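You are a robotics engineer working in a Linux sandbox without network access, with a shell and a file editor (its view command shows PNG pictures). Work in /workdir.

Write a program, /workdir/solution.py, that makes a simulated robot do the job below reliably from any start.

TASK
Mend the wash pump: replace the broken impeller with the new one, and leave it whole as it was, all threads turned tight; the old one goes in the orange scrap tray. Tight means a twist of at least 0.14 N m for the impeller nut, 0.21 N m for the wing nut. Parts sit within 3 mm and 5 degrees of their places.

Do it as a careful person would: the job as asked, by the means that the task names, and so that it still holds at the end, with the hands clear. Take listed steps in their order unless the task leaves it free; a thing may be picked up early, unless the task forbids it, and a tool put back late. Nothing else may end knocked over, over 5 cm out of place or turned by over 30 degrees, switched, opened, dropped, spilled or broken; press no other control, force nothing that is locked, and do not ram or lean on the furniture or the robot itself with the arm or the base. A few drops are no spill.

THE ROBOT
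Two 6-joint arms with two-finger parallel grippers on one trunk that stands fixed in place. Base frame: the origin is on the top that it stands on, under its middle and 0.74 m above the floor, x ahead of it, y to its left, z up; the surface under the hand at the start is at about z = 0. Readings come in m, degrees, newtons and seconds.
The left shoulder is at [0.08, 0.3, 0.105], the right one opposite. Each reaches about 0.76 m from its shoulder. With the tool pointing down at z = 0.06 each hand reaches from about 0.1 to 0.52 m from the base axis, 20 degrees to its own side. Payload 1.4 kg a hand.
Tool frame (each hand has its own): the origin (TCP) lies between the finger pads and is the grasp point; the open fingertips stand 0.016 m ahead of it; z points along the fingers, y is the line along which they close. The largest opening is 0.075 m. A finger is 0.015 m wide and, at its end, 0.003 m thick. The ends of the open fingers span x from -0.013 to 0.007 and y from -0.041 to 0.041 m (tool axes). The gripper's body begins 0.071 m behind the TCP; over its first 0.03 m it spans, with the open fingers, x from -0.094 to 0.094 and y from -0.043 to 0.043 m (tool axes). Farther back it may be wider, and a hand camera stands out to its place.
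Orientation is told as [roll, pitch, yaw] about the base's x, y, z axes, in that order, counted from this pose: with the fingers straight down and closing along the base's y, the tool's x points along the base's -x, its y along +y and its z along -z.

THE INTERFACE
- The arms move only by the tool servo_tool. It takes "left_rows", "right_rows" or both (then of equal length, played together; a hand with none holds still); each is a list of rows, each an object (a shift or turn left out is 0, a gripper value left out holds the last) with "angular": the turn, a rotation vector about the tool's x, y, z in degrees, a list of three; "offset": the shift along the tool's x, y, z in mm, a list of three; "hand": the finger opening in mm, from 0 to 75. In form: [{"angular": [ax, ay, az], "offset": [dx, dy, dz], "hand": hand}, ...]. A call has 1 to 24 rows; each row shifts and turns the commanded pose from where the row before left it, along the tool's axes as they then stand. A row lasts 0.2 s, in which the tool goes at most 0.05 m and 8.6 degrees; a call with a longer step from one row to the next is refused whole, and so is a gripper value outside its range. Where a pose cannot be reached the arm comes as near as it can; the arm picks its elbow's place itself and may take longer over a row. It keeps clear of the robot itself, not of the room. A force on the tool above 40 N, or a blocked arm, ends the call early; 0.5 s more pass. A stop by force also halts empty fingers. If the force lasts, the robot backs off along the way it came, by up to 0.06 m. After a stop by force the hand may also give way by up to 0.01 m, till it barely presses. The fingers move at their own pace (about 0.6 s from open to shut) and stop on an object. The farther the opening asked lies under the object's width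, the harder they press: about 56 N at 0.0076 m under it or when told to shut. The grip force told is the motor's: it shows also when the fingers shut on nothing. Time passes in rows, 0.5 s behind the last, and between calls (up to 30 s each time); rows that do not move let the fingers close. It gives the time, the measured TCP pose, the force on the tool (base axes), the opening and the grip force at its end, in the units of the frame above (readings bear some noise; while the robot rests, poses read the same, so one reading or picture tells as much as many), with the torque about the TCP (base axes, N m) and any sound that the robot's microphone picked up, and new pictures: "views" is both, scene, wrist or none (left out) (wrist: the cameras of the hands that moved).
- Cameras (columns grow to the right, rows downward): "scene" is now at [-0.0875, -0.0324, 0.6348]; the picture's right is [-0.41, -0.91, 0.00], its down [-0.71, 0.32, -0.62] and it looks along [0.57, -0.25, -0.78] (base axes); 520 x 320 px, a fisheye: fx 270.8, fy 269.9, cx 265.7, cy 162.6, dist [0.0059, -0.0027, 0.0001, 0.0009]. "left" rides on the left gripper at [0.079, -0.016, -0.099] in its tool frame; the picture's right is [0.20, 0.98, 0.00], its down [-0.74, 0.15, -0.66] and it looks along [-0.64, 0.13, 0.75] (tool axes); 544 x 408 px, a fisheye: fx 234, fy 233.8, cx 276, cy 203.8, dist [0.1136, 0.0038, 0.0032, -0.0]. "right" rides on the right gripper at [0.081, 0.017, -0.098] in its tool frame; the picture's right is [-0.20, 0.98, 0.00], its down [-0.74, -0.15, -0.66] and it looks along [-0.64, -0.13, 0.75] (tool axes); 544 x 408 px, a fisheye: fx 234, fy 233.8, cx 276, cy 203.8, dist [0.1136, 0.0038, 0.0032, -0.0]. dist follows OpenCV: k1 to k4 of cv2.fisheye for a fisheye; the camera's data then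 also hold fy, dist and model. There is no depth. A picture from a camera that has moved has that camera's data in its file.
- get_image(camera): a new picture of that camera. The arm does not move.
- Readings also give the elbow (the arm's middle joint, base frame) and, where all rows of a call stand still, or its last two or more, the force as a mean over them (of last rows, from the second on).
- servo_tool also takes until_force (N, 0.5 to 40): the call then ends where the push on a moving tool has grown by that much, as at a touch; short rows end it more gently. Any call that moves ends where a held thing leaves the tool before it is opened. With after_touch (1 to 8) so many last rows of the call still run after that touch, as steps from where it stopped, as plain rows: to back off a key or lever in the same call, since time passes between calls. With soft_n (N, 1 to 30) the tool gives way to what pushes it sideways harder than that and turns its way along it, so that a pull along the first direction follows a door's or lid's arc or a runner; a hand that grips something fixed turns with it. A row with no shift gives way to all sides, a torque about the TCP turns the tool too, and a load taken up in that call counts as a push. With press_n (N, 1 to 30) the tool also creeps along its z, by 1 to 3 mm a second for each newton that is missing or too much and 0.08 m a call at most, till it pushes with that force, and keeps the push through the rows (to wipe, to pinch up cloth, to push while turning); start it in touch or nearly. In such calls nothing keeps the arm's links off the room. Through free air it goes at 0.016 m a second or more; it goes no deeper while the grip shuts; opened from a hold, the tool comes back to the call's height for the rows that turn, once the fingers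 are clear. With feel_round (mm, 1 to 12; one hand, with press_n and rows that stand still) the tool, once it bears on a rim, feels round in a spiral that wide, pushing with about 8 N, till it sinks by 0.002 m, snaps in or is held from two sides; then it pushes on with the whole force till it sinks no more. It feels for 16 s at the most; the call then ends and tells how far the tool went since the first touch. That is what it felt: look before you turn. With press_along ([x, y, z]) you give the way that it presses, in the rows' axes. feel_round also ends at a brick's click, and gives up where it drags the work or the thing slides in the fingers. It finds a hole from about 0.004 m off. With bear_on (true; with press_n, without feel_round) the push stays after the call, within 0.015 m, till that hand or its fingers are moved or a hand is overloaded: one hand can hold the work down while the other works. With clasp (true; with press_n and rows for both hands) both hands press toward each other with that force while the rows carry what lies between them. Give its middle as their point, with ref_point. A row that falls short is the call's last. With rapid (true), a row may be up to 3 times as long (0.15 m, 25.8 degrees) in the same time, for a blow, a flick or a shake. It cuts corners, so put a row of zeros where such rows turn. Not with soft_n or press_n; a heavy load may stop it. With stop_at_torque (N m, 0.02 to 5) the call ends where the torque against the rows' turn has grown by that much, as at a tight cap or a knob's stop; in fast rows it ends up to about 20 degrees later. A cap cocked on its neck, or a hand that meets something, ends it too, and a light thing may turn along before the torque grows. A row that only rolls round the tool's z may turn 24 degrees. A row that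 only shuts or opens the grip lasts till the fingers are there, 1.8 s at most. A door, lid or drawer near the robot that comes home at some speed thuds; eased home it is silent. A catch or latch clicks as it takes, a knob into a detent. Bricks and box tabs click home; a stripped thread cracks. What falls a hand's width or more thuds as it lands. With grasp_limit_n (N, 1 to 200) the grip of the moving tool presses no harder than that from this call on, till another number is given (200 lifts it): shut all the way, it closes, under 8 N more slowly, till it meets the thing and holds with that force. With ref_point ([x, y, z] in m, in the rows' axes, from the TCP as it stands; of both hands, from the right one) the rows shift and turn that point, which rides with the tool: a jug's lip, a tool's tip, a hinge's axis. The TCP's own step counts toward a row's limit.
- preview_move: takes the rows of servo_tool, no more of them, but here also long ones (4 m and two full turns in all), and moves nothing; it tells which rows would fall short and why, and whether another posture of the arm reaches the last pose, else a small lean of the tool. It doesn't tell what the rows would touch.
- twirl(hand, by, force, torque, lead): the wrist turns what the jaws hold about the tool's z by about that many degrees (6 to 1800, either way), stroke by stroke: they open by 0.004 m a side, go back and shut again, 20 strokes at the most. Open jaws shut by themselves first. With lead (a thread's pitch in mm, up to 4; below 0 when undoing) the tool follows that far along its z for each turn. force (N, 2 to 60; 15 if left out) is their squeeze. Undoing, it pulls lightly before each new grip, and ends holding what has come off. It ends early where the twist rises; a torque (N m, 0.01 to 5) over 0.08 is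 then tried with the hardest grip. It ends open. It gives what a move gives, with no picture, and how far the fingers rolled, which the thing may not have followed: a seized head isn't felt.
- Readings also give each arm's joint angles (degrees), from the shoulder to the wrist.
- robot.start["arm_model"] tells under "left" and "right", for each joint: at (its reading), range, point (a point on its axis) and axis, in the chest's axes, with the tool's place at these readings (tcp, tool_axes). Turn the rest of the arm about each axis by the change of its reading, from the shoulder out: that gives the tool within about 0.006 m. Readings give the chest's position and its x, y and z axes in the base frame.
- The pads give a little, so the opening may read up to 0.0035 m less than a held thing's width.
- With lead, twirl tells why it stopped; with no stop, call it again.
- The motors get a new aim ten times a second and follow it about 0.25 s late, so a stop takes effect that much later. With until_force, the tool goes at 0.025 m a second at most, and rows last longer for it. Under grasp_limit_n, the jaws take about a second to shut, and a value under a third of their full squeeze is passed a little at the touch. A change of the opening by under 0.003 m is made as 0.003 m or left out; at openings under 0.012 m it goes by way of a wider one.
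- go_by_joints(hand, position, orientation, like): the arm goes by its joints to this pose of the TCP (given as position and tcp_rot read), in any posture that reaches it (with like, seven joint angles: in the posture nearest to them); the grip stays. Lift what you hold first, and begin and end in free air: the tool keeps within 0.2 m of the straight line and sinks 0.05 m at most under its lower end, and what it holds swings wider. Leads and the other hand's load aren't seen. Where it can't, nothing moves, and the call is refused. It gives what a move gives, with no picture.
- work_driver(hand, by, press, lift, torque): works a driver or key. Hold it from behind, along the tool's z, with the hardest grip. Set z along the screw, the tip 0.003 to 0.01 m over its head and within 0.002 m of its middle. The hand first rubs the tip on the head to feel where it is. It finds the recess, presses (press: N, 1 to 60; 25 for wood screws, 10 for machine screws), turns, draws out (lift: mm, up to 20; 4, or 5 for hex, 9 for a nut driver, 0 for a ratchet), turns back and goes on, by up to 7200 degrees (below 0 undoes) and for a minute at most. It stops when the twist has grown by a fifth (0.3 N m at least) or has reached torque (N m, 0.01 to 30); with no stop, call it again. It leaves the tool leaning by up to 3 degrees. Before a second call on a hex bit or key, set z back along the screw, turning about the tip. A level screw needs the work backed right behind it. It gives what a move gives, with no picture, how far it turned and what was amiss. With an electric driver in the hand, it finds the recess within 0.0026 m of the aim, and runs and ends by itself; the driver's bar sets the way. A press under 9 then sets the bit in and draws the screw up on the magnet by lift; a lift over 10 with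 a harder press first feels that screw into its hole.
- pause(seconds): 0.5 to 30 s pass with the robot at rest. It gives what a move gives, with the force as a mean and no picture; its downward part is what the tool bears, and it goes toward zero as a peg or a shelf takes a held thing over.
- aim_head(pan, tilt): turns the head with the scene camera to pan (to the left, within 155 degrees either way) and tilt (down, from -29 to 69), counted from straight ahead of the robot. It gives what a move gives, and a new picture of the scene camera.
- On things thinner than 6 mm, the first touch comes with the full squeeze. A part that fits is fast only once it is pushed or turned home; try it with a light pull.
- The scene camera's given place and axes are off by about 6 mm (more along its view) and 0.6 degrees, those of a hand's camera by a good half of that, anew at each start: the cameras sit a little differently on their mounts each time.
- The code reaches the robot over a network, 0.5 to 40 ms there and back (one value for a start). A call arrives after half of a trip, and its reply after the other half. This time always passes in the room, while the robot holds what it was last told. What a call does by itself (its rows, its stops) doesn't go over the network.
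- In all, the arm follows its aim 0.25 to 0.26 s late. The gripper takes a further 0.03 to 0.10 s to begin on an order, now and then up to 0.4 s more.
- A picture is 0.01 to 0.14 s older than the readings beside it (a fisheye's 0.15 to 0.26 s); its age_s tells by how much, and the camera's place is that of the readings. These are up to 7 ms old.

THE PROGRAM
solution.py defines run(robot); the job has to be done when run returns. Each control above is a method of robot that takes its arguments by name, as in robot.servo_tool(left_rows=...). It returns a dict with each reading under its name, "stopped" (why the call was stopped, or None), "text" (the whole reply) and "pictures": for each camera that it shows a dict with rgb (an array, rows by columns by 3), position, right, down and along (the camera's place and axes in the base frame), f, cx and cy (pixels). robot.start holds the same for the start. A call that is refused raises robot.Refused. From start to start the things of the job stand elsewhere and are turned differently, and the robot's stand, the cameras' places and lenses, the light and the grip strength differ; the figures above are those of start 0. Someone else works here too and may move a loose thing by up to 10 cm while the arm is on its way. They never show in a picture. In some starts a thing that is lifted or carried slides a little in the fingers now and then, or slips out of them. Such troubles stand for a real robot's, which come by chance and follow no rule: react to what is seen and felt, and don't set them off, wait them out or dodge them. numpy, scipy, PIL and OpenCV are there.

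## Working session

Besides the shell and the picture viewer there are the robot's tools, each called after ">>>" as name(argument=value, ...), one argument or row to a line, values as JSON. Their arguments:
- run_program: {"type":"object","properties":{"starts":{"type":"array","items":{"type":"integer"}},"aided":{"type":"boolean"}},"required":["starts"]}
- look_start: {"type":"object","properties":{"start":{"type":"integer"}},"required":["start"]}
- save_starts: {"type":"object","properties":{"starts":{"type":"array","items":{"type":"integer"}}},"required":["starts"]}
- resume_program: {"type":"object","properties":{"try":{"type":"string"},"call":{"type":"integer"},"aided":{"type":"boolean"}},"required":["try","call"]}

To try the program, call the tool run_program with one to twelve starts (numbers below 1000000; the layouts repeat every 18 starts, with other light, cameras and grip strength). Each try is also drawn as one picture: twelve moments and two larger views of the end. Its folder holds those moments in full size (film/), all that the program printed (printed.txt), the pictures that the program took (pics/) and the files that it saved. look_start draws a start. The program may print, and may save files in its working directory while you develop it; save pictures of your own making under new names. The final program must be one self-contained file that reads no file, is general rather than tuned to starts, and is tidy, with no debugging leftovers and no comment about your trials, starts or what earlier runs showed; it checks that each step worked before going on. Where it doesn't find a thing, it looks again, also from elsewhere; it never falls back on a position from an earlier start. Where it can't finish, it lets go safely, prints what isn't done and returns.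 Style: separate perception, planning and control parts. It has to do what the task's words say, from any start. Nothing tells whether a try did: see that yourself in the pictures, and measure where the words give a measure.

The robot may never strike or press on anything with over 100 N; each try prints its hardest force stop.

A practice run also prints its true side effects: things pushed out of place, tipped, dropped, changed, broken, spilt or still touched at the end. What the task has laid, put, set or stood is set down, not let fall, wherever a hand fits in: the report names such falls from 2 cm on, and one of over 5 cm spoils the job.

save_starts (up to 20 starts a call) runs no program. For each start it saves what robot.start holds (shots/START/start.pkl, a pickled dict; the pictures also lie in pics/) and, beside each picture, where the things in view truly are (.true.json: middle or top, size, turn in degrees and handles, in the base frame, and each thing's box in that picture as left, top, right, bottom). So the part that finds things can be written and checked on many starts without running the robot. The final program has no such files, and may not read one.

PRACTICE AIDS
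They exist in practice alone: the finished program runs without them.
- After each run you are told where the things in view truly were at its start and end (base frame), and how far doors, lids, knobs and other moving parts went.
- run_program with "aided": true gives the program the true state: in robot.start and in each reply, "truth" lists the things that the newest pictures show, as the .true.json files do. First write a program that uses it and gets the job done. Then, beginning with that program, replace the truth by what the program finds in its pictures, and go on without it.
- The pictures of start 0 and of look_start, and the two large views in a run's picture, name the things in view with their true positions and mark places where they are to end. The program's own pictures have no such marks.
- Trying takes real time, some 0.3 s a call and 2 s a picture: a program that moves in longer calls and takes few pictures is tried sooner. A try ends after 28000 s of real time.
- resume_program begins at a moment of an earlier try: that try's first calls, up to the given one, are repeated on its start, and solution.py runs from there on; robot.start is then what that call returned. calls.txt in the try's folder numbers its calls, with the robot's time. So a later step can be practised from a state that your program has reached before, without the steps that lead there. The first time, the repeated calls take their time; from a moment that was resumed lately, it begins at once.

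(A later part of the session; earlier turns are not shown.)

```bash
cd /workdir && cat src/a_geometry.py src/b_shapes.py src/c_parts.py
```

```text
from contextlib import suppress
from dataclasses import dataclass
from functools import cached_property, lru_cache, partial
from itertools import islice

import cv2
import numpy as np
from scipy.spatial import ConvexHull
from scipy.spatial.transform import Rotation

# ======================================================================================
# Geometry. Lengths are mm, angles degrees, poses 4 x 4 matrices.
# ======================================================================================

UP = np.array([0.0, 0.0, 1.0])
TOOL_DOWN = np.diag([-1.0, 1.0, -1.0])


def turn(vector):
    return cv2.Rodrigues(np.radians(np.asarray(vector, float)))[0]


def turn_vector(matrix):
    return Rotation.from_matrix(matrix).as_rotvec(degrees=True)


def squared(matrix):
    """The rotation nearest to a matrix of rounded axes."""
    left, _, right = np.linalg.svd(matrix)
    return left @ right


def pose(position=(0, 0, 0), axes=np.eye(3)):
    result = np.eye(4)
    result[:3, :3], result[:3, 3] = axes, position
    return result


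def upright(x, y, z, yaw=0.0):
    return pose((x, y, z), turn((0, 0, yaw)))


def inverse(T):
    return pose(-T[:3, :3].T @ T[:3, 3], T[:3, :3].T)


def carry(T, points):
    return np.asarray(points, float) @ T[:3, :3].T + T[:3, 3]


def nudge(step):
    """The pose that shifts by step[:3] and turns by step[3:]."""
    return pose(step[:3], turn(step[3:6]))


def step_of(T):
    return np.r_[T[:3, 3], turn_vector(T[:3, :3])]


def shifted(T, shift):
    return pose(shift) @ T


def raised(T, height):
    return shifted(T, height * UP)


def turned(T, vector, about):
    """T turned by a rotation vector about a point, both in the outer frame."""
    axes = turn(vector)
    return pose(about - axes @ about, axes) @ T


def between(A, B, share):
    """The pose so far along the straight way from A to B."""
    swing = turn_vector(A[:3, :3].T @ B[:3, :3])
    return pose(A[:3, 3] + share * (B[:3, 3] - A[:3, 3]), A[:3, :3] @ turn(share * swing))


def gap(A, B):
    """The distance and the angle between two poses."""
    step = step_of(inverse(A) @ B)
    return np.linalg.norm(step[:3]), np.linalg.norm(step[3:])


def adjoint(T):
    """Maps a small step in the inner frame of T to the same step in its outer frame."""
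    result = np.zeros((6, 6))
    result[:3, :3] = result[3:, 3:] = T[:3, :3]
    result[:3, 3:] = np.radians(np.cross(T[:3, 3], T[:3, :3].T).T)
    return result


def spread(sigmas, frame=np.eye(4)):
    """The covariance, in the outer frame, of independent errors in the axes of `frame`."""
    scaled = adjoint(frame) * np.asarray(sigmas, float)
    return scaled @ scaled.T


def heading(vector):
    return np.degrees(np.arctan2(vector[1], vector[0]))


def direction(angle):
    return np.array([np.cos(np.radians(angle)), np.sin(np.radians(angle)), 0.0])


def yaw_of(T):
    return heading(T[:3, 0])


def tilt_of(T):
    return np.degrees(np.arccos(np.clip(T[2, 2], -1, 1)))


def wrap(angle, period=360.0):
    return (angle + period / 2) % period - period / 2


def flat_distance(a, b):
    return np.hypot(a[0] - b[0], a[1] - b[1])


# ======================================================================================
# Perception: shapes. A shape has edges to be looked for and solids that hide edges.
# ======================================================================================

class Tube:
    """A round solid along the z of `frame`, with or without a bore."""

    def __init__(self, frame, radius, low, high, bore=0.0):
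        self.frame, self.radius, self.low, self.high, self.bore = frame, radius, low, high, bore

    def moved(self, T):
        return Tube(T @ self.frame, self.radius, self.low, self.high, self.bore)

    def hides(self, points, eye):
        back = inverse(self.frame)
        start = carry(back, points)
        ray = carry(back, eye) - start
        length = np.linalg.norm(ray, axis=1)
        ray /= length[:, None]
        rise = np.where(np.abs(ray[:, 2]) < 1e-9, 1e-9, ray[:, 2])
        ends = (self.low - start[:, 2]) / rise, (self.high - start[:, 2]) / rise
        near, far = np.maximum(np.minimum(*ends), 0), np.minimum(np.maximum(*ends), length)
        a = (ray[:, :2] ** 2).sum(1) + 1e-12
        b = (start[:, :2] * ray[:, :2]).sum(1)
        c = (start[:, :2] ** 2).sum(1)

        def inside(radius):
            root = np.sqrt(np.maximum(b * b - a * (c - radius ** 2), 0))
            return np.maximum(np.minimum((root - b) / a, far) - np.maximum((-root - b) / a, near), 0)

        return inside(self.radius - 0.15) - (inside(self.bore + 0.15) if self.bore else 0) > 0.3

    def distance(self, points):
        local = carry(inverse(self.frame), points)
        radial = np.hypot(local[:, 0], local[:, 1])
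        out = np.maximum(radial - self.radius, self.bore - radial if self.bore else -np.inf)
        over = np.maximum(local[:, 2] - self.high, self.low - local[:, 2])
        return np.hypot(np.maximum(out, 0), np.maximum(over, 0)) + np.minimum(np.maximum(out, over), 0)


class Block:
    """A convex solid, given by its faces as rows of outward normal and offset."""

    def __init__(self, faces):
        self.faces = faces

    @classmethod
    def around(cls, corners, margin=0.0):
        return cls(np.unique(ConvexHull(corners).equations.round(6), axis=0) - [0, 0, 0, margin])

    def moved(self, T):
        return Block(self.faces @ inverse(T))

    def hides(self, points, eye):
        start = points @ self.faces[:, :3].T + self.faces[:, 3] + 0.15
        rate = (eye - points) @ self.faces[:, :3].T
        rate = np.where(np.abs(rate) < 1e-9, 1e-9, rate)
        cross = -start / rate
        near = np.where(rate < 0, cross, 0).max(1)
        far = np.where(rate > 0, cross, 1).min(1)
        return (far - near) * np.linalg.norm(eye - points, axis=1) > 0.3

    def distance(self, points):
        return (points @ self.faces[:, :3].T + self.faces[:, 3]).max(1)


def box_corners(xs, ys, zs):
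    return np.array([(x, y, z) for x in xs for y in ys for z in zs], float)


class Shape:
    """Each edge point is a row: place, tangent, sign and bulge.

    The sign is +1 where the edge's left side (a ring's inside) is the brighter, 0 where either may be.
    An edge with a bulge is a flank of a round bar of that radius, so it shifts with the point of view.
    """

    def __init__(self):
        self.edges, self.solids = np.zeros((0, 8)), []

    def curve(self, points, tangents, sign=0, bulge=0.0):
        rows = np.c_[points, np.broadcast_to(tangents, points.shape), np.full(len(points), sign)]
        for side in ((-1, 1) if bulge else (0,)):
            self.edges = np.vstack([self.edges, np.c_[rows, np.full(len(points), side * bulge)]])
        return self

    def ring(self, radius, z, count, sign=0, bulge=0.0, frame=np.eye(4)):
        angles = np.linspace(0, 2 * np.pi, count, endpoint=False)
        cos, sin, flat = np.cos(angles), np.sin(angles), np.zeros(count)
        points = carry(frame, np.c_[radius * cos, radius * sin, flat + z])
        return self.curve(points, np.c_[-sin, cos, flat] @ frame[:3, :3].T, sign, bulge)

    def line(self, a, b, count, sign=0, bulge=0.0):
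        a, b = np.asarray(a, float), np.asarray(b, float)
        points = a + (b - a) * ((np.arange(count) + 0.5) / count)[:, None]
        return self.curve(points, (b - a) / np.linalg.norm(b - a), sign, bulge)

    def outline(self, corners, count, sign=0):
        for a, b in zip(corners, np.roll(corners, -1, axis=0)):
            self.line(a, b, count, sign)
        return self

    def tube(self, radius, low, high, count=0, bore=0.0, frame=np.eye(4)):
        """A round solid; with a count, its two flanks are edges too."""
        self.solids.append(Tube(frame, radius, low, high, bore))
        return self.line(*carry(frame, [low * UP, high * UP]), count, bulge=radius) if count else self

    def block(self, corners, margin=0.0):
        self.solids.append(Block.around(corners, margin))
        return self

    def add(self, other, T=np.eye(4), edges=True):
        self.solids += [solid.moved(T) for solid in other.solids]
        if edges:
            rows = np.c_[carry(T, other.edges[:, :3]), other.edges[:, 3:6] @ T[:3, :3].T, other.edges[:, 6:]]
            self.edges = np.vstack([self.edges, rows])
        return self

    def edges_from(self, eye):
        points, tangents, bulge = self.edges[:, :3], self.edges[:, 3:6], self.edges[:, 7:]
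        aside = np.cross(tangents, eye - points)
        distance = np.linalg.norm(aside, axis=1, keepdims=True) + 1e-9
        aside /= distance
        facing = np.minimum(np.abs(bulge) / distance, 1)
        flanks = np.abs(bulge) * facing * np.cross(aside, tangents) + bulge * np.sqrt(1 - facing ** 2) * aside
        return np.c_[points + flanks, self.edges[:, 3:7]]

    def hides(self, points, eye):
        hidden = np.zeros(len(points), bool)
        for solid in self.solids:
            hidden |= solid.hides(points, eye)
        return hidden

    def distance(self, points):
        return np.min([solid.distance(points) for solid in self.solids] + [np.full(len(points), 1e3)], axis=0)


# ======================================================================================
# Perception: the parts, each in a frame under the middle of its foot
# ======================================================================================

BOARD = 8.0           # the parts board's top, above the robot's base
BOARD_WARMTH = 0.08   # log(red / blue) of its green
TRAY_FLOOR = 4.0      # above the tray's foot
PLATE = 66.0          # this and the heights below are above the motor's foot
IMPELLER_SEAT = 70.0
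CAP_SEAT = 83.0
SHAFT_TOP = 94.0
WING_SEAT = 102.0
STUD_TOP = 113.0
THREAD = 6.0          # a nut leaves its thread this far above its seat; the pitch is 1 mm
WING_LAG = 18.0       # fingers on a wing nut's hub bear on its wings when turned this far from them
STUDS = [60.0 * direction(angle) for angle in (0, 125, -125)]


def motor_shape():
    shape = Shape().ring(72, 64.8, 90).ring(72, 59.6, 60).tube(71.6, 59.9, 64.5).ring(40.55, 69.3, 48, bulge=1.4)
    shape.block(box_corners((-60, 60), (-60, 60), (0, 3))).block(box_corners((-40, 40), (-55, 55), (0, 55)))
    for stud in map(pose, STUDS):
        shape.tube(2.64, 68, 101, 8, frame=stud).tube(3.1, 102, 108, 2, frame=stud)
        shape.tube(2.1, 108.5, STUD_TOP, 2, frame=stud).ring(1.95, 113.4, 8, frame=stud)
    return shape.tube(3.1, PLATE, SHAFT_TOP)


def housing_shape():
    shape = Shape().ring(47.08, 36.3, 72).tube(47, 0, 36, 5)
    shape.ring(18.76, 60, 48, -1).ring(22.55, 60.25, 40).tube(22.2, 36, 55, 3, bore=18.8).tube(22, 55, 60, bore=18.8)
    spout = pose((0, 0, 18.4), turn((0, -90, 0)))
    shape.tube(13, 47, 74, 8, frame=spout).tube(13.5, 74, 81.4, frame=spout).ring(12.45, 81.7, 20, frame=spout)
    for stud in map(pose, STUDS):
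        shape.tube(8.65, 0, 36, 5, frame=stud).ring(8.6, 36.3, 16, 1, frame=stud)
    return shape


def guide_ring_shape():
    shape = Shape().ring(38.07, 21.4, 72).tube(37.8, 0, 21.2, 3, bore=13.6)
    return shape.ring(17.47, 34.25, 40).tube(17.3, 21.2, 34, 2, bore=13.6).ring(13.34, 34, 32, -1)


def impeller_shape():
    shape = Shape().ring(25.5, 1.4, 60, bulge=1.8).tube(26.5, 0, 2.9)
    return shape.ring(8.06, 13, 24, 1).tube(7.9, 0, 12.8).ring(4.1, 12.9, 20, -1)


def cap_shape():
    shape = Shape().ring(11, -0.2, 30).ring(11.06, 13.6, 36).ring(9.85, 15.3, 30).ring(3.3, -0.1, 16, -1)
    return shape.tube(11.05, 0.6, 13.4, 5).tube(9.3, 0, 15)


def wing_nut_shape():
    wing = Shape().outline(np.array([(11, -1.8, 20.3), (16.1, -1.8, 19.15), (16.1, 1.8, 19.15), (11, 1.8, 20.3)]), 3)
    for y in (-1.8, 1.8):
        wing.line((6.9, y, 13.2), (11, y, 20.3), 4).line((12.8, y, 6.8), (16.1, y, 19.15), 3)
    wing.block([(x, y, z) for x, z in ((6, 4), (6, 10.5), (11.3, 19.7), (15.6, 18.7), (11.8, 5)) for y in (-1.7, 1.7)])
    hub = Shape().ring(7.45, 13.2, 20).ring(3.1, 12.6, 10, -1).ring(7.55, 0.4, 20).tube(7.3, 0.3, 12.7)
    return hub.add(wing).add(wing, upright(0, 0, 0, 180))


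def tray_shape():
    shape = Shape().block(box_corners((-53, 53), (-53, 53), (0, TRAY_FLOOR - 0.5)))
    wall = Shape().line((55, -44, 21), (55, 44, 21), 16).line((54.4, -44, 1), (54.4, 44, 1), 16)
    wall.line((52.3, -44, 21), (52.3, 44, 21), 6).block(box_corners((52.5, 54.2), (-52, 52), (1.5, 20.5)))
    for yaw in (0, 90, 180, 270):
        shape.add(wall, upright(0, 0, 0, yaw))
    return shape


@dataclass(frozen=True, eq=False)
class Kind:
    """What a part looks like and how it is held."""

    name: str
    shape: Shape
    radius: float            # of the room it needs on the board
    height: float
    period: float            # the turn after which it looks the same; 0 if it is round
    face: tuple              # radius and height of a ring, where its colour is judged
    warmth: tuple            # the range of log(red / blue) there
    tips: float = 0.0        # how far above its foot the fingertips hold it
    width: float = 0.0       # the opening that is read when it is held
    gape: float = 0.0        # the opening with which the fingers come
    entry: float = 0.0       # how far above its seat it begins to be guided
    tight: float = 0.0       # the torque from which it is tight; 0 if it has no thread
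    tumbles: tuple = ()      # the poses over a spot on the ground in which it may lie after a fall


def tumbled(height, tilt, middle):
    """A part tilted about its x, with a point of its axis at some height over the origin."""
    return pose(height * UP, turn((tilt, 0, 0))) @ pose(-middle * UP)


MOTOR = Kind('motor', motor_shape(), 86, STUD_TOP, 360, (52, PLATE), (-0.6, 0.8))
TRAY = Kind('scrap tray', tray_shape(), 78, 22, 90, (42, TRAY_FLOOR), (0.42, 9))
HOUSING = Kind('housing', housing_shape(), 82, 60, 360, (35, 36), (-0.5, 0.7), 40, 43.9, 70, STUD_TOP - PLATE)
GUIDE_RING = Kind('guide ring', guide_ring_shape(), 38, 34, 0, (28, 22), (-9, -0.05), 25.5, 33.5, 58, 16)
OLD_IMPELLER = Kind('old impeller', impeller_shape(), 27, 13, 0, (19, 4), (0.4, 9), 0.6, 52.9, 70, 24)
NEW_IMPELLER = Kind('new impeller', impeller_shape(), 27, 13, 0, (19, 4), (-0.4, 0.55), 0.6, 52.9, 70, 24)
CAP = Kind('impeller nut', cap_shape(), 11, 15, 0, (6, 11), (0.5, 9), 3, 21, 44, 11, 0.14,
           (tumbled(11, 90, 7.5), tumbled(7.5, 180, 7.5)))
WING_NUT = Kind('wing nut', wing_nut_shape(), 16, 20, 180, (5, 10), (-0.7, 0.9), 3.5, 13.4, 42, 11, 0.21,
                (tumbled(7.5, 90, 10),))


def finger_edges(opening, eye):
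    """The edges of the two fingers that a hand camera at `eye` sees against the background."""
    shape = Shape()
    for side in (-1, 1):
        def at(z, width, x=None):
            return (5.39 + 0.0071 * (16 - z) if x is None else x), side * (opening / 2 + width), z

        if side * eye[1] > 0:
            outer = at(14, 3.02), at(-12.95, 7.32), at(-50, 22.03)
        else:
            outer = at(14, 2.69), at(-12.18, 7.62), at(-44, 21.21)
        shape.line(*outer[:2], 10).line(*outer[1:], 16).line(at(16, 0.8, 4.47), at(16, 1.2, 4.47), 2)
        if side * eye[1] < opening / 2 - 3:
            shape.line(at(4, 0.92, -20.5), at(-31, 0.92, -40.8), 20)
        elif side * eye[1] > opening / 2 + 3:
            shape.line(at(9, 0.92), at(-35, 0.92), 20)
    return shape


def gripper_pieces(opening, camera_side):
    """The corners of convex pieces that together hold the gripper, in the tool's frame."""
    knuckle = [(6, 0, -12), (6, 7.6, -12), (-31, 0, -12), (-31, 7.6, -12)]
    tip = [(x, width, 16) for x in (5.5, -13) for width in (0, 3)]
    root = [(7, 0, -66), (7, 25, -66), (7, 24, -50), (-75, 0, -60), (-75, 24, -60)]
    fingers = [np.array([(x, side * (opening / 2 + width), z) for x, width, z in knuckle + end], float)
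               for side in (-1, 1) for end in (tip, root)]
    body = box_corners((-94, 8), (-52, 52), (-58, -150))
    rail = box_corners((-70, 8), (-68 * camera_side, 86 * camera_side), (-75, -150))
    camera = box_corners((8, 98), (-8 * camera_side, 48 * camera_side), (-82, -135))
    return fingers + [body, rail, camera]


@lru_cache(maxsize=None)
def gripper_screen(opening):
    """What the gripper hides from its own camera."""
    shape = Shape()
    for piece in gripper_pieces(opening, 1)[:5]:
        shape.block(piece, 2.0)
    return shape
```

```bash
cd /workdir && cat src/d_vision.py src/e_belief.py
```

```text
# ======================================================================================
# Perception: pictures, and fitting shapes to them
# ======================================================================================

def camera_pose(picture):
    axes = squared(np.array([picture[key] for key in ('right', 'down', 'along')], float).T)
    return pose(np.array(picture['position']) * 1000, axes)


class View:
    """A fisheye picture, the frame of its camera, and the solids of the robot that stand before it."""

    def __init__(self, picture, camera, screen):
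        self.camera, self.screen = camera, screen
        self.focal = np.array([picture['f'], picture.get('fy', picture['f'])])
        self.centre = np.array([picture['cx'], picture['cy']])
        self.warp = np.r_[np.array(picture.get('dist', np.zeros(4)))[::-1], 1.0]
        self.rgb = np.asarray(picture['rgb'])[..., :3]
        self.smooth = cv2.GaussianBlur(self.rgb.astype(np.float32), (0, 0), 0.7)
        self.size = np.array(self.rgb.shape[1::-1])

    def project(self, points):
        """Pixels of points in the camera's frame."""
        radial = np.hypot(points[..., 0], points[..., 1]) + 1e-12
        angle = np.arctan2(radial, points[..., 2])
        scale = angle * np.polyval(self.warp, angle ** 2) / radial
        return points[..., :2] * scale[..., None] * self.focal + self.centre

    def shows(self, points, screen, margin=5):
        """Which points in the camera's frame are in the picture and not behind the screen."""
        pixels = self.project(points)
        inside = ((pixels > margin) & (pixels < self.size - 1 - margin)).all(-1)
        inside &= np.linalg.norm(pixels - self.centre, axis=-1) < 0.515 * self.size[0]
        inside[inside] = ~screen.hides(points[inside], np.zeros(3))
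        return inside

    def colours(self, pixels):
        pixels = np.asarray(pixels, np.float32)
        grid = pixels.reshape(len(pixels), -1, 2)
        values = cv2.remap(self.smooth, grid[..., 0], grid[..., 1], cv2.INTER_LINEAR,
                           borderMode=cv2.BORDER_REPLICATE)
        return values.reshape(pixels.shape[:-1] + (3,))

    @cached_property
    def cast(self):
        """How much warmer than it is the green board looks."""
        red, green, blue = np.log(self.smooth[::3, ::3] + 4).transpose(2, 0, 1)
        excess = red - blue - BOARD_WARMTH
        board = (green - (red + blue) / 2 > 0.17) & (np.abs(excess) < 0.4)
        return np.median(excess[board]) if board.mean() > 0.02 else 0.0

    def tints(self, points):
        """How warm and how green the picture is at points in the camera's frame."""
        red, green, blue = np.log(self.colours(self.project(points)) + 4).T
        red, blue = red - self.cast / 2, blue + self.cast / 2
        return red - blue, green - np.maximum(red, blue)

    @cached_property
    def strength(self):
        """For each of eight normal directions, a map of how clear an edge is near each pixel."""
        level = cv2.GaussianBlur(self.smooth.mean(2), (0, 0), 2)[..., None] + 30
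        across = cv2.Sobel(self.smooth, cv2.CV_32F, 1, 0, scale=0.125) / level
        down = cv2.Sobel(self.smooth, cv2.CV_32F, 0, 1, scale=0.125) / level
        xx, xy, yy = (np.einsum('ijk,ijk->ij', a, b) for a, b in ((across, across), (across, down), (down, down)))
        total = xx + yy + 1e-9
        maps = []
        for angle in np.arange(8) * np.pi / 8:
            cos, sin = float(np.cos(angle)), float(np.sin(angle))
            share = (xx * cos * cos + 2 * xy * cos * sin + yy * sin * sin) / total
            clear = cv2.GaussianBlur(share * share * share * total / (total + 0.06 ** 2), (0, 0), 1.2)
            maps.append(np.pad(clear, Fitter.WIDEST))
        return np.array(maps)


@dataclass
class Fit:
    """A shape's pose in the camera's frame, with the share of its visible edges that were found."""

    T: np.ndarray
    support: float
    count: int
    information: np.ndarray


class Fitter:
    """Lays a shape's edges on a picture's. Poses are in the camera's frame."""

    NOISE = 0.6
    FAINTEST = 0.03
    WIDEST = 90

    def __init__(self, view, shape, screen, guess, covariance):
        self.view, self.shape, self.screen = view, shape, screen
        self.guess, self.covariance, self.prior = guess, covariance, np.linalg.inv(covariance)

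    def visible(self, T):
        eye = inverse(T)[:3, 3]
        edges = self.shape.edges_from(eye)
        edges = edges[self.view.shows(carry(T, edges[:, :3]), self.screen)]
        return edges[~self.shape.hides(edges[:, :3], eye)]

    def lay(self, edges, T):
        """The edges' pixels and normals."""
        pixels = self.view.project(carry(T, edges[:, :3]))
        along = self.view.project(carry(T, edges[:, :3] + 0.2 * edges[:, 3:6])) - pixels
        along /= np.linalg.norm(along, axis=1)[:, None] + 1e-12
        return pixels, np.c_[along[:, 1], -along[:, 0]]

    def cells(self, edges, T):
        """Where the edges lie in the view's maps of strength."""
        pixels, normals = self.lay(edges, T)
        columns, rows = np.round(pixels).astype(int).T + self.WIDEST
        return np.round(np.arctan2(normals[:, 1], normals[:, 0]) * 8 / np.pi).astype(int) % 8, rows, columns

    def rates(self, edges, T):
        """How each edge's pixel moves with each of the six parts of a step."""
        pixels = self.view.project(carry(T, edges[:, :3]))
        moved = np.array([carry(T @ nudge(step), edges[:, :3]) for step in 0.01 * np.eye(6)])
        return (self.view.project(moved) - pixels).transpose(1, 2, 0) / 0.01

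    def search(self, pixels, normals, signs, reach):
        """How far along each normal the clearest edge lies, and how clear it is."""
        steps = np.arange(-reach - 1.5, reach + 1.51, 0.5)
        along = normals[:, ::-1] * [-1, 1]
        line = pixels[:, None] + steps[None, :, None] * normals[:, None]
        profile = sum(self.view.colours(line + side * along[:, None]) for side in (-1.2, 0, 1.2)) / 3
        slope = profile[:, 4:] - profile[:, :-4]
        slope = slope / (2 * profile.mean((1, 2))[:, None, None] + 60)
        size = np.linalg.norm(slope, axis=2)
        size = np.where(slope.sum(2) * signs[:, None] < 0, 0, size)
        steps = steps[3:-3]
        before, here, after = size[:, :-2], size[:, 1:-1], size[:, 2:]
        peaks = np.where((here >= before) & (here >= after), here, 0)
        best = np.argmax(np.sqrt(peaks) * np.exp(-0.5 * (steps / reach) ** 2), axis=1)
        a, b, c, peak = (values[np.arange(len(pixels)), best] for values in (before, here, after, peaks))
        offset = steps[best] + 0.25 * np.clip((a - c) / (a - 2 * b + c - 1e-9), -1, 1)
        return offset, np.where(peak > self.FAINTEST, peak / (peak + 0.04), 0)

    def refine(self, T, reaches=(3, 2, 1.5, 1.5)):
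        support, edges, information = 0.0, [], np.zeros((6, 6))
        for number, reach in enumerate(reaches):
            if number % 2 == 0:
                edges = self.visible(T)
            if len(edges) < 8:
                return Fit(T, 0.0, 0, information)
            pixels, normals = self.lay(edges, T)
            offset, clear = self.search(pixels, normals, edges[:, 6], reach)
            slope = np.einsum('nij,ni->nj', self.rates(edges, T), normals)
            astray = step_of(inverse(self.guess) @ T)
            step = np.zeros(6)
            for width in (reach, reach / 2, reach / 3.5, reach / 3.5):
                weight = clear / (1 + ((offset - slope @ step) / width) ** 2) ** 2 / self.NOISE ** 2
                information = slope.T @ (slope * weight[:, None])
                step = np.linalg.solve(information + self.prior, slope.T @ (weight * offset) - self.prior @ astray)
            T = T @ nudge(step)
            support = np.mean(np.minimum(clear / 0.7, 1) * np.exp(-0.5 * ((offset - slope @ step) / 0.6) ** 2))
        return Fit(T, support, len(edges), information)

    def starts(self, number):
        """Scores and poses that put the shape where the picture has edges like its own."""
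        edges = self.visible(self.guess)
        if len(edges) < 8:
            return []
        mean_rate = self.rates(edges, self.guess).mean(0)
        wander = mean_rate @ self.covariance @ mean_rate.T + np.eye(2)
        reach = np.minimum(3 * np.sqrt(np.diag(wander)) + 2, self.WIDEST).astype(int)
        score = np.zeros(2 * reach[::-1] + 1, np.float32)
        for index, v, u in zip(*self.cells(edges, self.guess)):
            score += self.view.strength[index, v - reach[1]:v + reach[1] + 1, u - reach[0]:u + reach[0] + 1]
        rows, columns = np.nonzero(score >= cv2.dilate(score, np.ones((5, 5))))
        gain = self.covariance @ mean_rate.T @ np.linalg.inv(wander)
        return [(score[rows[i], columns[i]] / (len(edges) + 10), self.guess @ nudge(gain @ ([columns[i], rows[i]] - reach)))
                for i in np.argsort(-score[rows, columns])[:number]]

    def turn_scores(self, T, period):
        """How well the edges meet the picture's as the shape turns about its axis in steps of five degrees."""
        scores = []
        for yaw in np.arange(0, period, 5):
            candidate = T @ upright(0, 0, 0, yaw)
            edges = self.visible(candidate)
            scores.append(self.view.strength[self.cells(edges, candidate)].sum() / (len(edges) + 10))
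        return np.array(scores)

    def merit(self, fit):
        astray = step_of(inverse(self.guess) @ fit.T)
        return fit.support - 0.004 * astray @ self.prior @ astray

    def best(self, number=3):
        fits = [self.refine(T, (5, 4, 3, 2, 1.5, 1.5)) for _, T in self.starts(number)]
        fit, wander = max([self.refine(self.guess)] + fits, key=self.merit), np.sqrt(self.covariance[5, 5])
        turns = wander * np.array([-1.8, -0.9, 0.9, 1.8]) if wander > 1.5 else []
        return max([fit] + [self.refine(fit.T @ upright(0, 0, 0, yaw)) for yaw in turns], key=self.merit)


# ======================================================================================
# Perception: one Kalman filter over the arms' errors and the places of all things
# ======================================================================================

class Belief:
    """The joint covariance of the small errors of all frames."""

    SHAPE_NOISE = spread((0.15, 0.15, 0.15, 0.08, 0.08, 0.12))

    def __init__(self):
        self.covariance = np.zeros((0, 0))
        self.members = []

    def enrol(self, member, size):
        start = len(self.covariance)
        self.covariance = np.pad(self.covariance, (0, size))
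        self.members.append(member)
        return slice(start, start + size)

    def remap(self, slot, matrix):
        """The errors in the slot become the matrix times what they were."""
        self.covariance[slot, :] = matrix @ self.covariance[slot, :]
        self.covariance[:, slot] = self.covariance[:, slot] @ matrix.T

    def loosen(self, slot, covariance):
        self.covariance[slot, slot] += covariance

    def relation(self, frame, observer):
        """A frame's pose in the observer's frame, and how that changes with the errors."""
        T, rates = frame.locate()
        origin, origin_rates = observer.locate()
        return inverse(origin) @ T, adjoint(inverse(T)) @ (rates - origin_rates)

    def expect(self, frame, observer):
        T, rates = self.relation(frame, observer)
        return T, rates @ self.covariance @ rates.T + self.SHAPE_NOISE

    def absorb(self, frame, observer, fit):
        """Takes in a fit that was made with `expect` as its prior."""
        T, rates = self.relation(frame, observer)
        link = self.covariance @ rates.T
        prior = rates @ link + self.SHAPE_NOISE
        gain = link @ np.linalg.inv(prior)
        target = fit.T
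        change = np.zeros(len(link))
        for _ in range(2):
            step = gain @ (step_of(inverse(T) @ target) + rates @ change) - change
            change += step
            for member in self.members:
                member.correct(step[member.slot])
            T = self.relation(frame, observer)[0]
        shrink = np.linalg.solve(np.eye(6) + fit.information @ prior, fit.information)
        self.covariance -= link @ shrink @ link.T
        self.covariance = (self.covariance + self.covariance.T) / 2


class Frame:
    """A pose within a parent frame, or within the base frame if there is no parent."""

    def __init__(self, belief, parent=None, T=np.eye(4), sigmas=np.zeros(6)):
        self.belief, self.slot = belief, belief.enrol(self, 6)
        self.put(parent, T, sigmas)

    def put(self, parent, T, sigmas):
        self.parent, self.T = parent, T
        self.belief.remap(self.slot, np.zeros((6, 6)))
        self.loosen(sigmas)

    def loosen(self, sigmas):
        self.belief.loosen(self.slot, spread(sigmas))

    def displace(self, step):
        """The frame moves by a known step in its own axes."""
        self.T = self.T @ step
        self.belief.remap(self.slot, adjoint(inverse(step)))

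    def hand_over(self, parent, sigmas):
        """From now on the frame rides with another parent; it stays where it is."""
        T, rates = self.belief.relation(self, parent or Origin(self.belief))
        change = np.eye(rates.shape[1])
        change[self.slot] = rates
        self.belief.covariance = change @ self.belief.covariance @ change.T
        self.parent, self.T = parent, T
        self.loosen(sigmas)

    def correct(self, step):
        self.T = self.T @ nudge(step)

    def locate(self):
        origin, rates = (self.parent or Origin(self.belief)).locate()
        T = origin @ self.T
        rates[:, self.slot] += adjoint(T)
        return T, rates

    @property
    def place(self):
        return self.parent.place @ self.T if self.parent else self.T

    @property
    def position(self):
        return self.place[:3, 3]


class Origin:
    def __init__(self, belief):
        self.size = len(belief.covariance)

    def locate(self):
        return np.eye(4), np.zeros((6, self.size))


class Chain:
    """An arm's kinematics, from the model that the robot gives."""

    def __init__(self, model, chest):
        self.joints = [i for i, axis in enumerate(model['axis']) if np.linalg.norm(axis) > 0.5]
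        self.rest, self.limits, axes, points = (
            np.array(model[key], float)[self.joints] for key in ('at', 'range', 'axis', 'point'))
        self.axes = axes / np.linalg.norm(axes, axis=1)[:, None] @ chest[:3, :3].T
        self.points = carry(chest, points * 1000)
        self.tool = chest @ pose(np.array(model['tcp']) * 1000, squared(np.array(model['tool_axes']).T))

    def forward(self, angles):
        """The tool's pose, and its step in the base frame for one degree of each joint."""
        axes, origin, rates = np.eye(3), np.zeros(3), np.empty((6, 6))
        for number, (axis, point, angle) in enumerate(zip(self.axes, self.points, angles - self.rest)):
            rates[:3, number], rates[3:, number] = origin + axes @ point, axes @ axis
            axes = axes @ turn(axis * angle)
            origin = rates[:3, number] - axes @ point
        rates[:3] = np.radians(np.cross(rates[:3].T, rates[3:].T).T)
        return pose(origin, axes) @ self.tool, rates

    def bearing(self, point):
        return heading(point - self.points[0])

    def seed(self, T):
        """Joint angles that face the pose, with the elbow up."""
        wrist = carry(T @ inverse(self.tool), self.points[-1])
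        bearing = self.bearing(wrist) - self.bearing(self.points[-1])
        roll = wrap(heading((T @ inverse(self.tool))[:3, 0]) - bearing)
        return self.rest + np.array([bearing * self.axes[0, 2], 0, 0, 0, 0, roll * self.axes[-1, 2]])

    def solve(self, T, angles=None):
        angles = self.seed(T) if angles is None else np.array(angles)
        for _ in range(25):
            now, rates = self.forward(angles)
            miss = step_of(inverse(now) @ T)
            if np.abs(miss).max() < 0.005:
                return angles
            step = np.linalg.solve(adjoint(inverse(now)) @ rates + 1e-7 * np.eye(6), miss)
            angles = angles + step * min(1, 25 / np.abs(step).max())
        return None

    def slacks(self, angles):
        """How far each joint is from its nearest limit."""
        if angles is None:
            return np.full(6, -90.0)
        return np.minimum(angles - self.limits[:, 0], self.limits[:, 1] - angles)


class ToolFrame:
    """Where the tool truly is: the arm's base is off its place, and each joint off its reading, with some play."""

    STAND = np.array([3.5, 3.5, 4.5, 0.6, 0.6, 0.1])
    OFFSET = np.array([0.7, 0.8, 0.8, 3.2, 2.5, 2.5])
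    PLAY = np.array([0.05, 0.05, 0.06, 0.10, 0.10, 0.10])
    PLAY_SPAN = 12.0
    OVERTRAVEL = 2.0      # from the end of a joint's range to its hard stop

    def __init__(self, belief, chain, camera_side):
        self.belief, self.chain, self.camera_side, self.slot = belief, chain, camera_side, belief.enrol(self, 18)
        self.play = slice(self.slot.stop - 6, self.slot.stop)
        self.stand, self.errors, self.angles = np.eye(4), np.zeros(12), chain.rest
        at_rest = adjoint(pose(chain.tool[:3, 3]))
        link = np.diag(np.r_[self.STAND, self.OFFSET, self.PLAY])
        link[:3, 6:12] = -np.linalg.solve(at_rest, chain.forward(chain.rest)[1])[:3] * self.OFFSET
        link[:6] = np.hstack([at_rest @ link[:6, :6], link[:6, 6:]])
        belief.loosen(self.slot, link @ link.T)

    @property
    def bias(self):
        return self.errors[:6] + self.errors[6:]

    def read(self, T):
        """Takes the tool's pose as read; the play fades as the joints move."""
        angles = self.chain.solve(T, self.angles)
        if angles is None or self.chain.slacks(angles).min() < -3:
            angles = self.chain.solve(T)
        moved = np.abs(angles - self.angles)
        kept = np.exp(-np.hypot(moved, 0.3 * moved.max()) / self.PLAY_SPAN)
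        self.belief.remap(self.play, np.diag(kept))
        self.belief.loosen(self.play, np.diag(self.PLAY ** 2 * (1 - kept ** 2)))
        self.errors[6:] *= kept
        self.angles = angles

    def strain(self):
        """A force on the tool has come or gone, and the arm bends by more than it reads."""
        self.belief.loosen(self.play, np.diag((4 * self.PLAY) ** 2))

    def correct(self, step):
        self.stand = self.stand @ nudge(step[:6])
        self.errors += step[6:]

    def locate(self):
        T, joint_rates = self.chain.forward(self.angles + self.bias)
        rates = np.zeros((6, len(self.belief.covariance)))
        rates[:, self.slot] = adjoint(self.stand) @ np.hstack([np.eye(6), joint_rates, joint_rates])
        return self.stand @ T, rates

    def place_at(self, angles):
        """Where the tool truly is at some joint readings."""
        return self.stand @ self.chain.forward(angles + self.bias)[0]

    @property
    def place(self):
        return self.place_at(self.angles)

    def angles_for(self, T, near=None):
        """The joint readings at which the tool is truly at T, or None."""
        angles = self.chain.solve(inverse(self.stand) @ T, None if near is None else near + self.bias)
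        return None if angles is None else angles - self.bias

    def slacks(self, T):
        """With the tool at T, how far each joint is from the end of its range as read, or from its hard stop."""
        angles = self.angles_for(T)
        if angles is None:
            return self.chain.slacks(None)
        return np.minimum(self.chain.slacks(angles), self.chain.slacks(self.chain.solve(T, angles)) + self.OVERTRAVEL)
```

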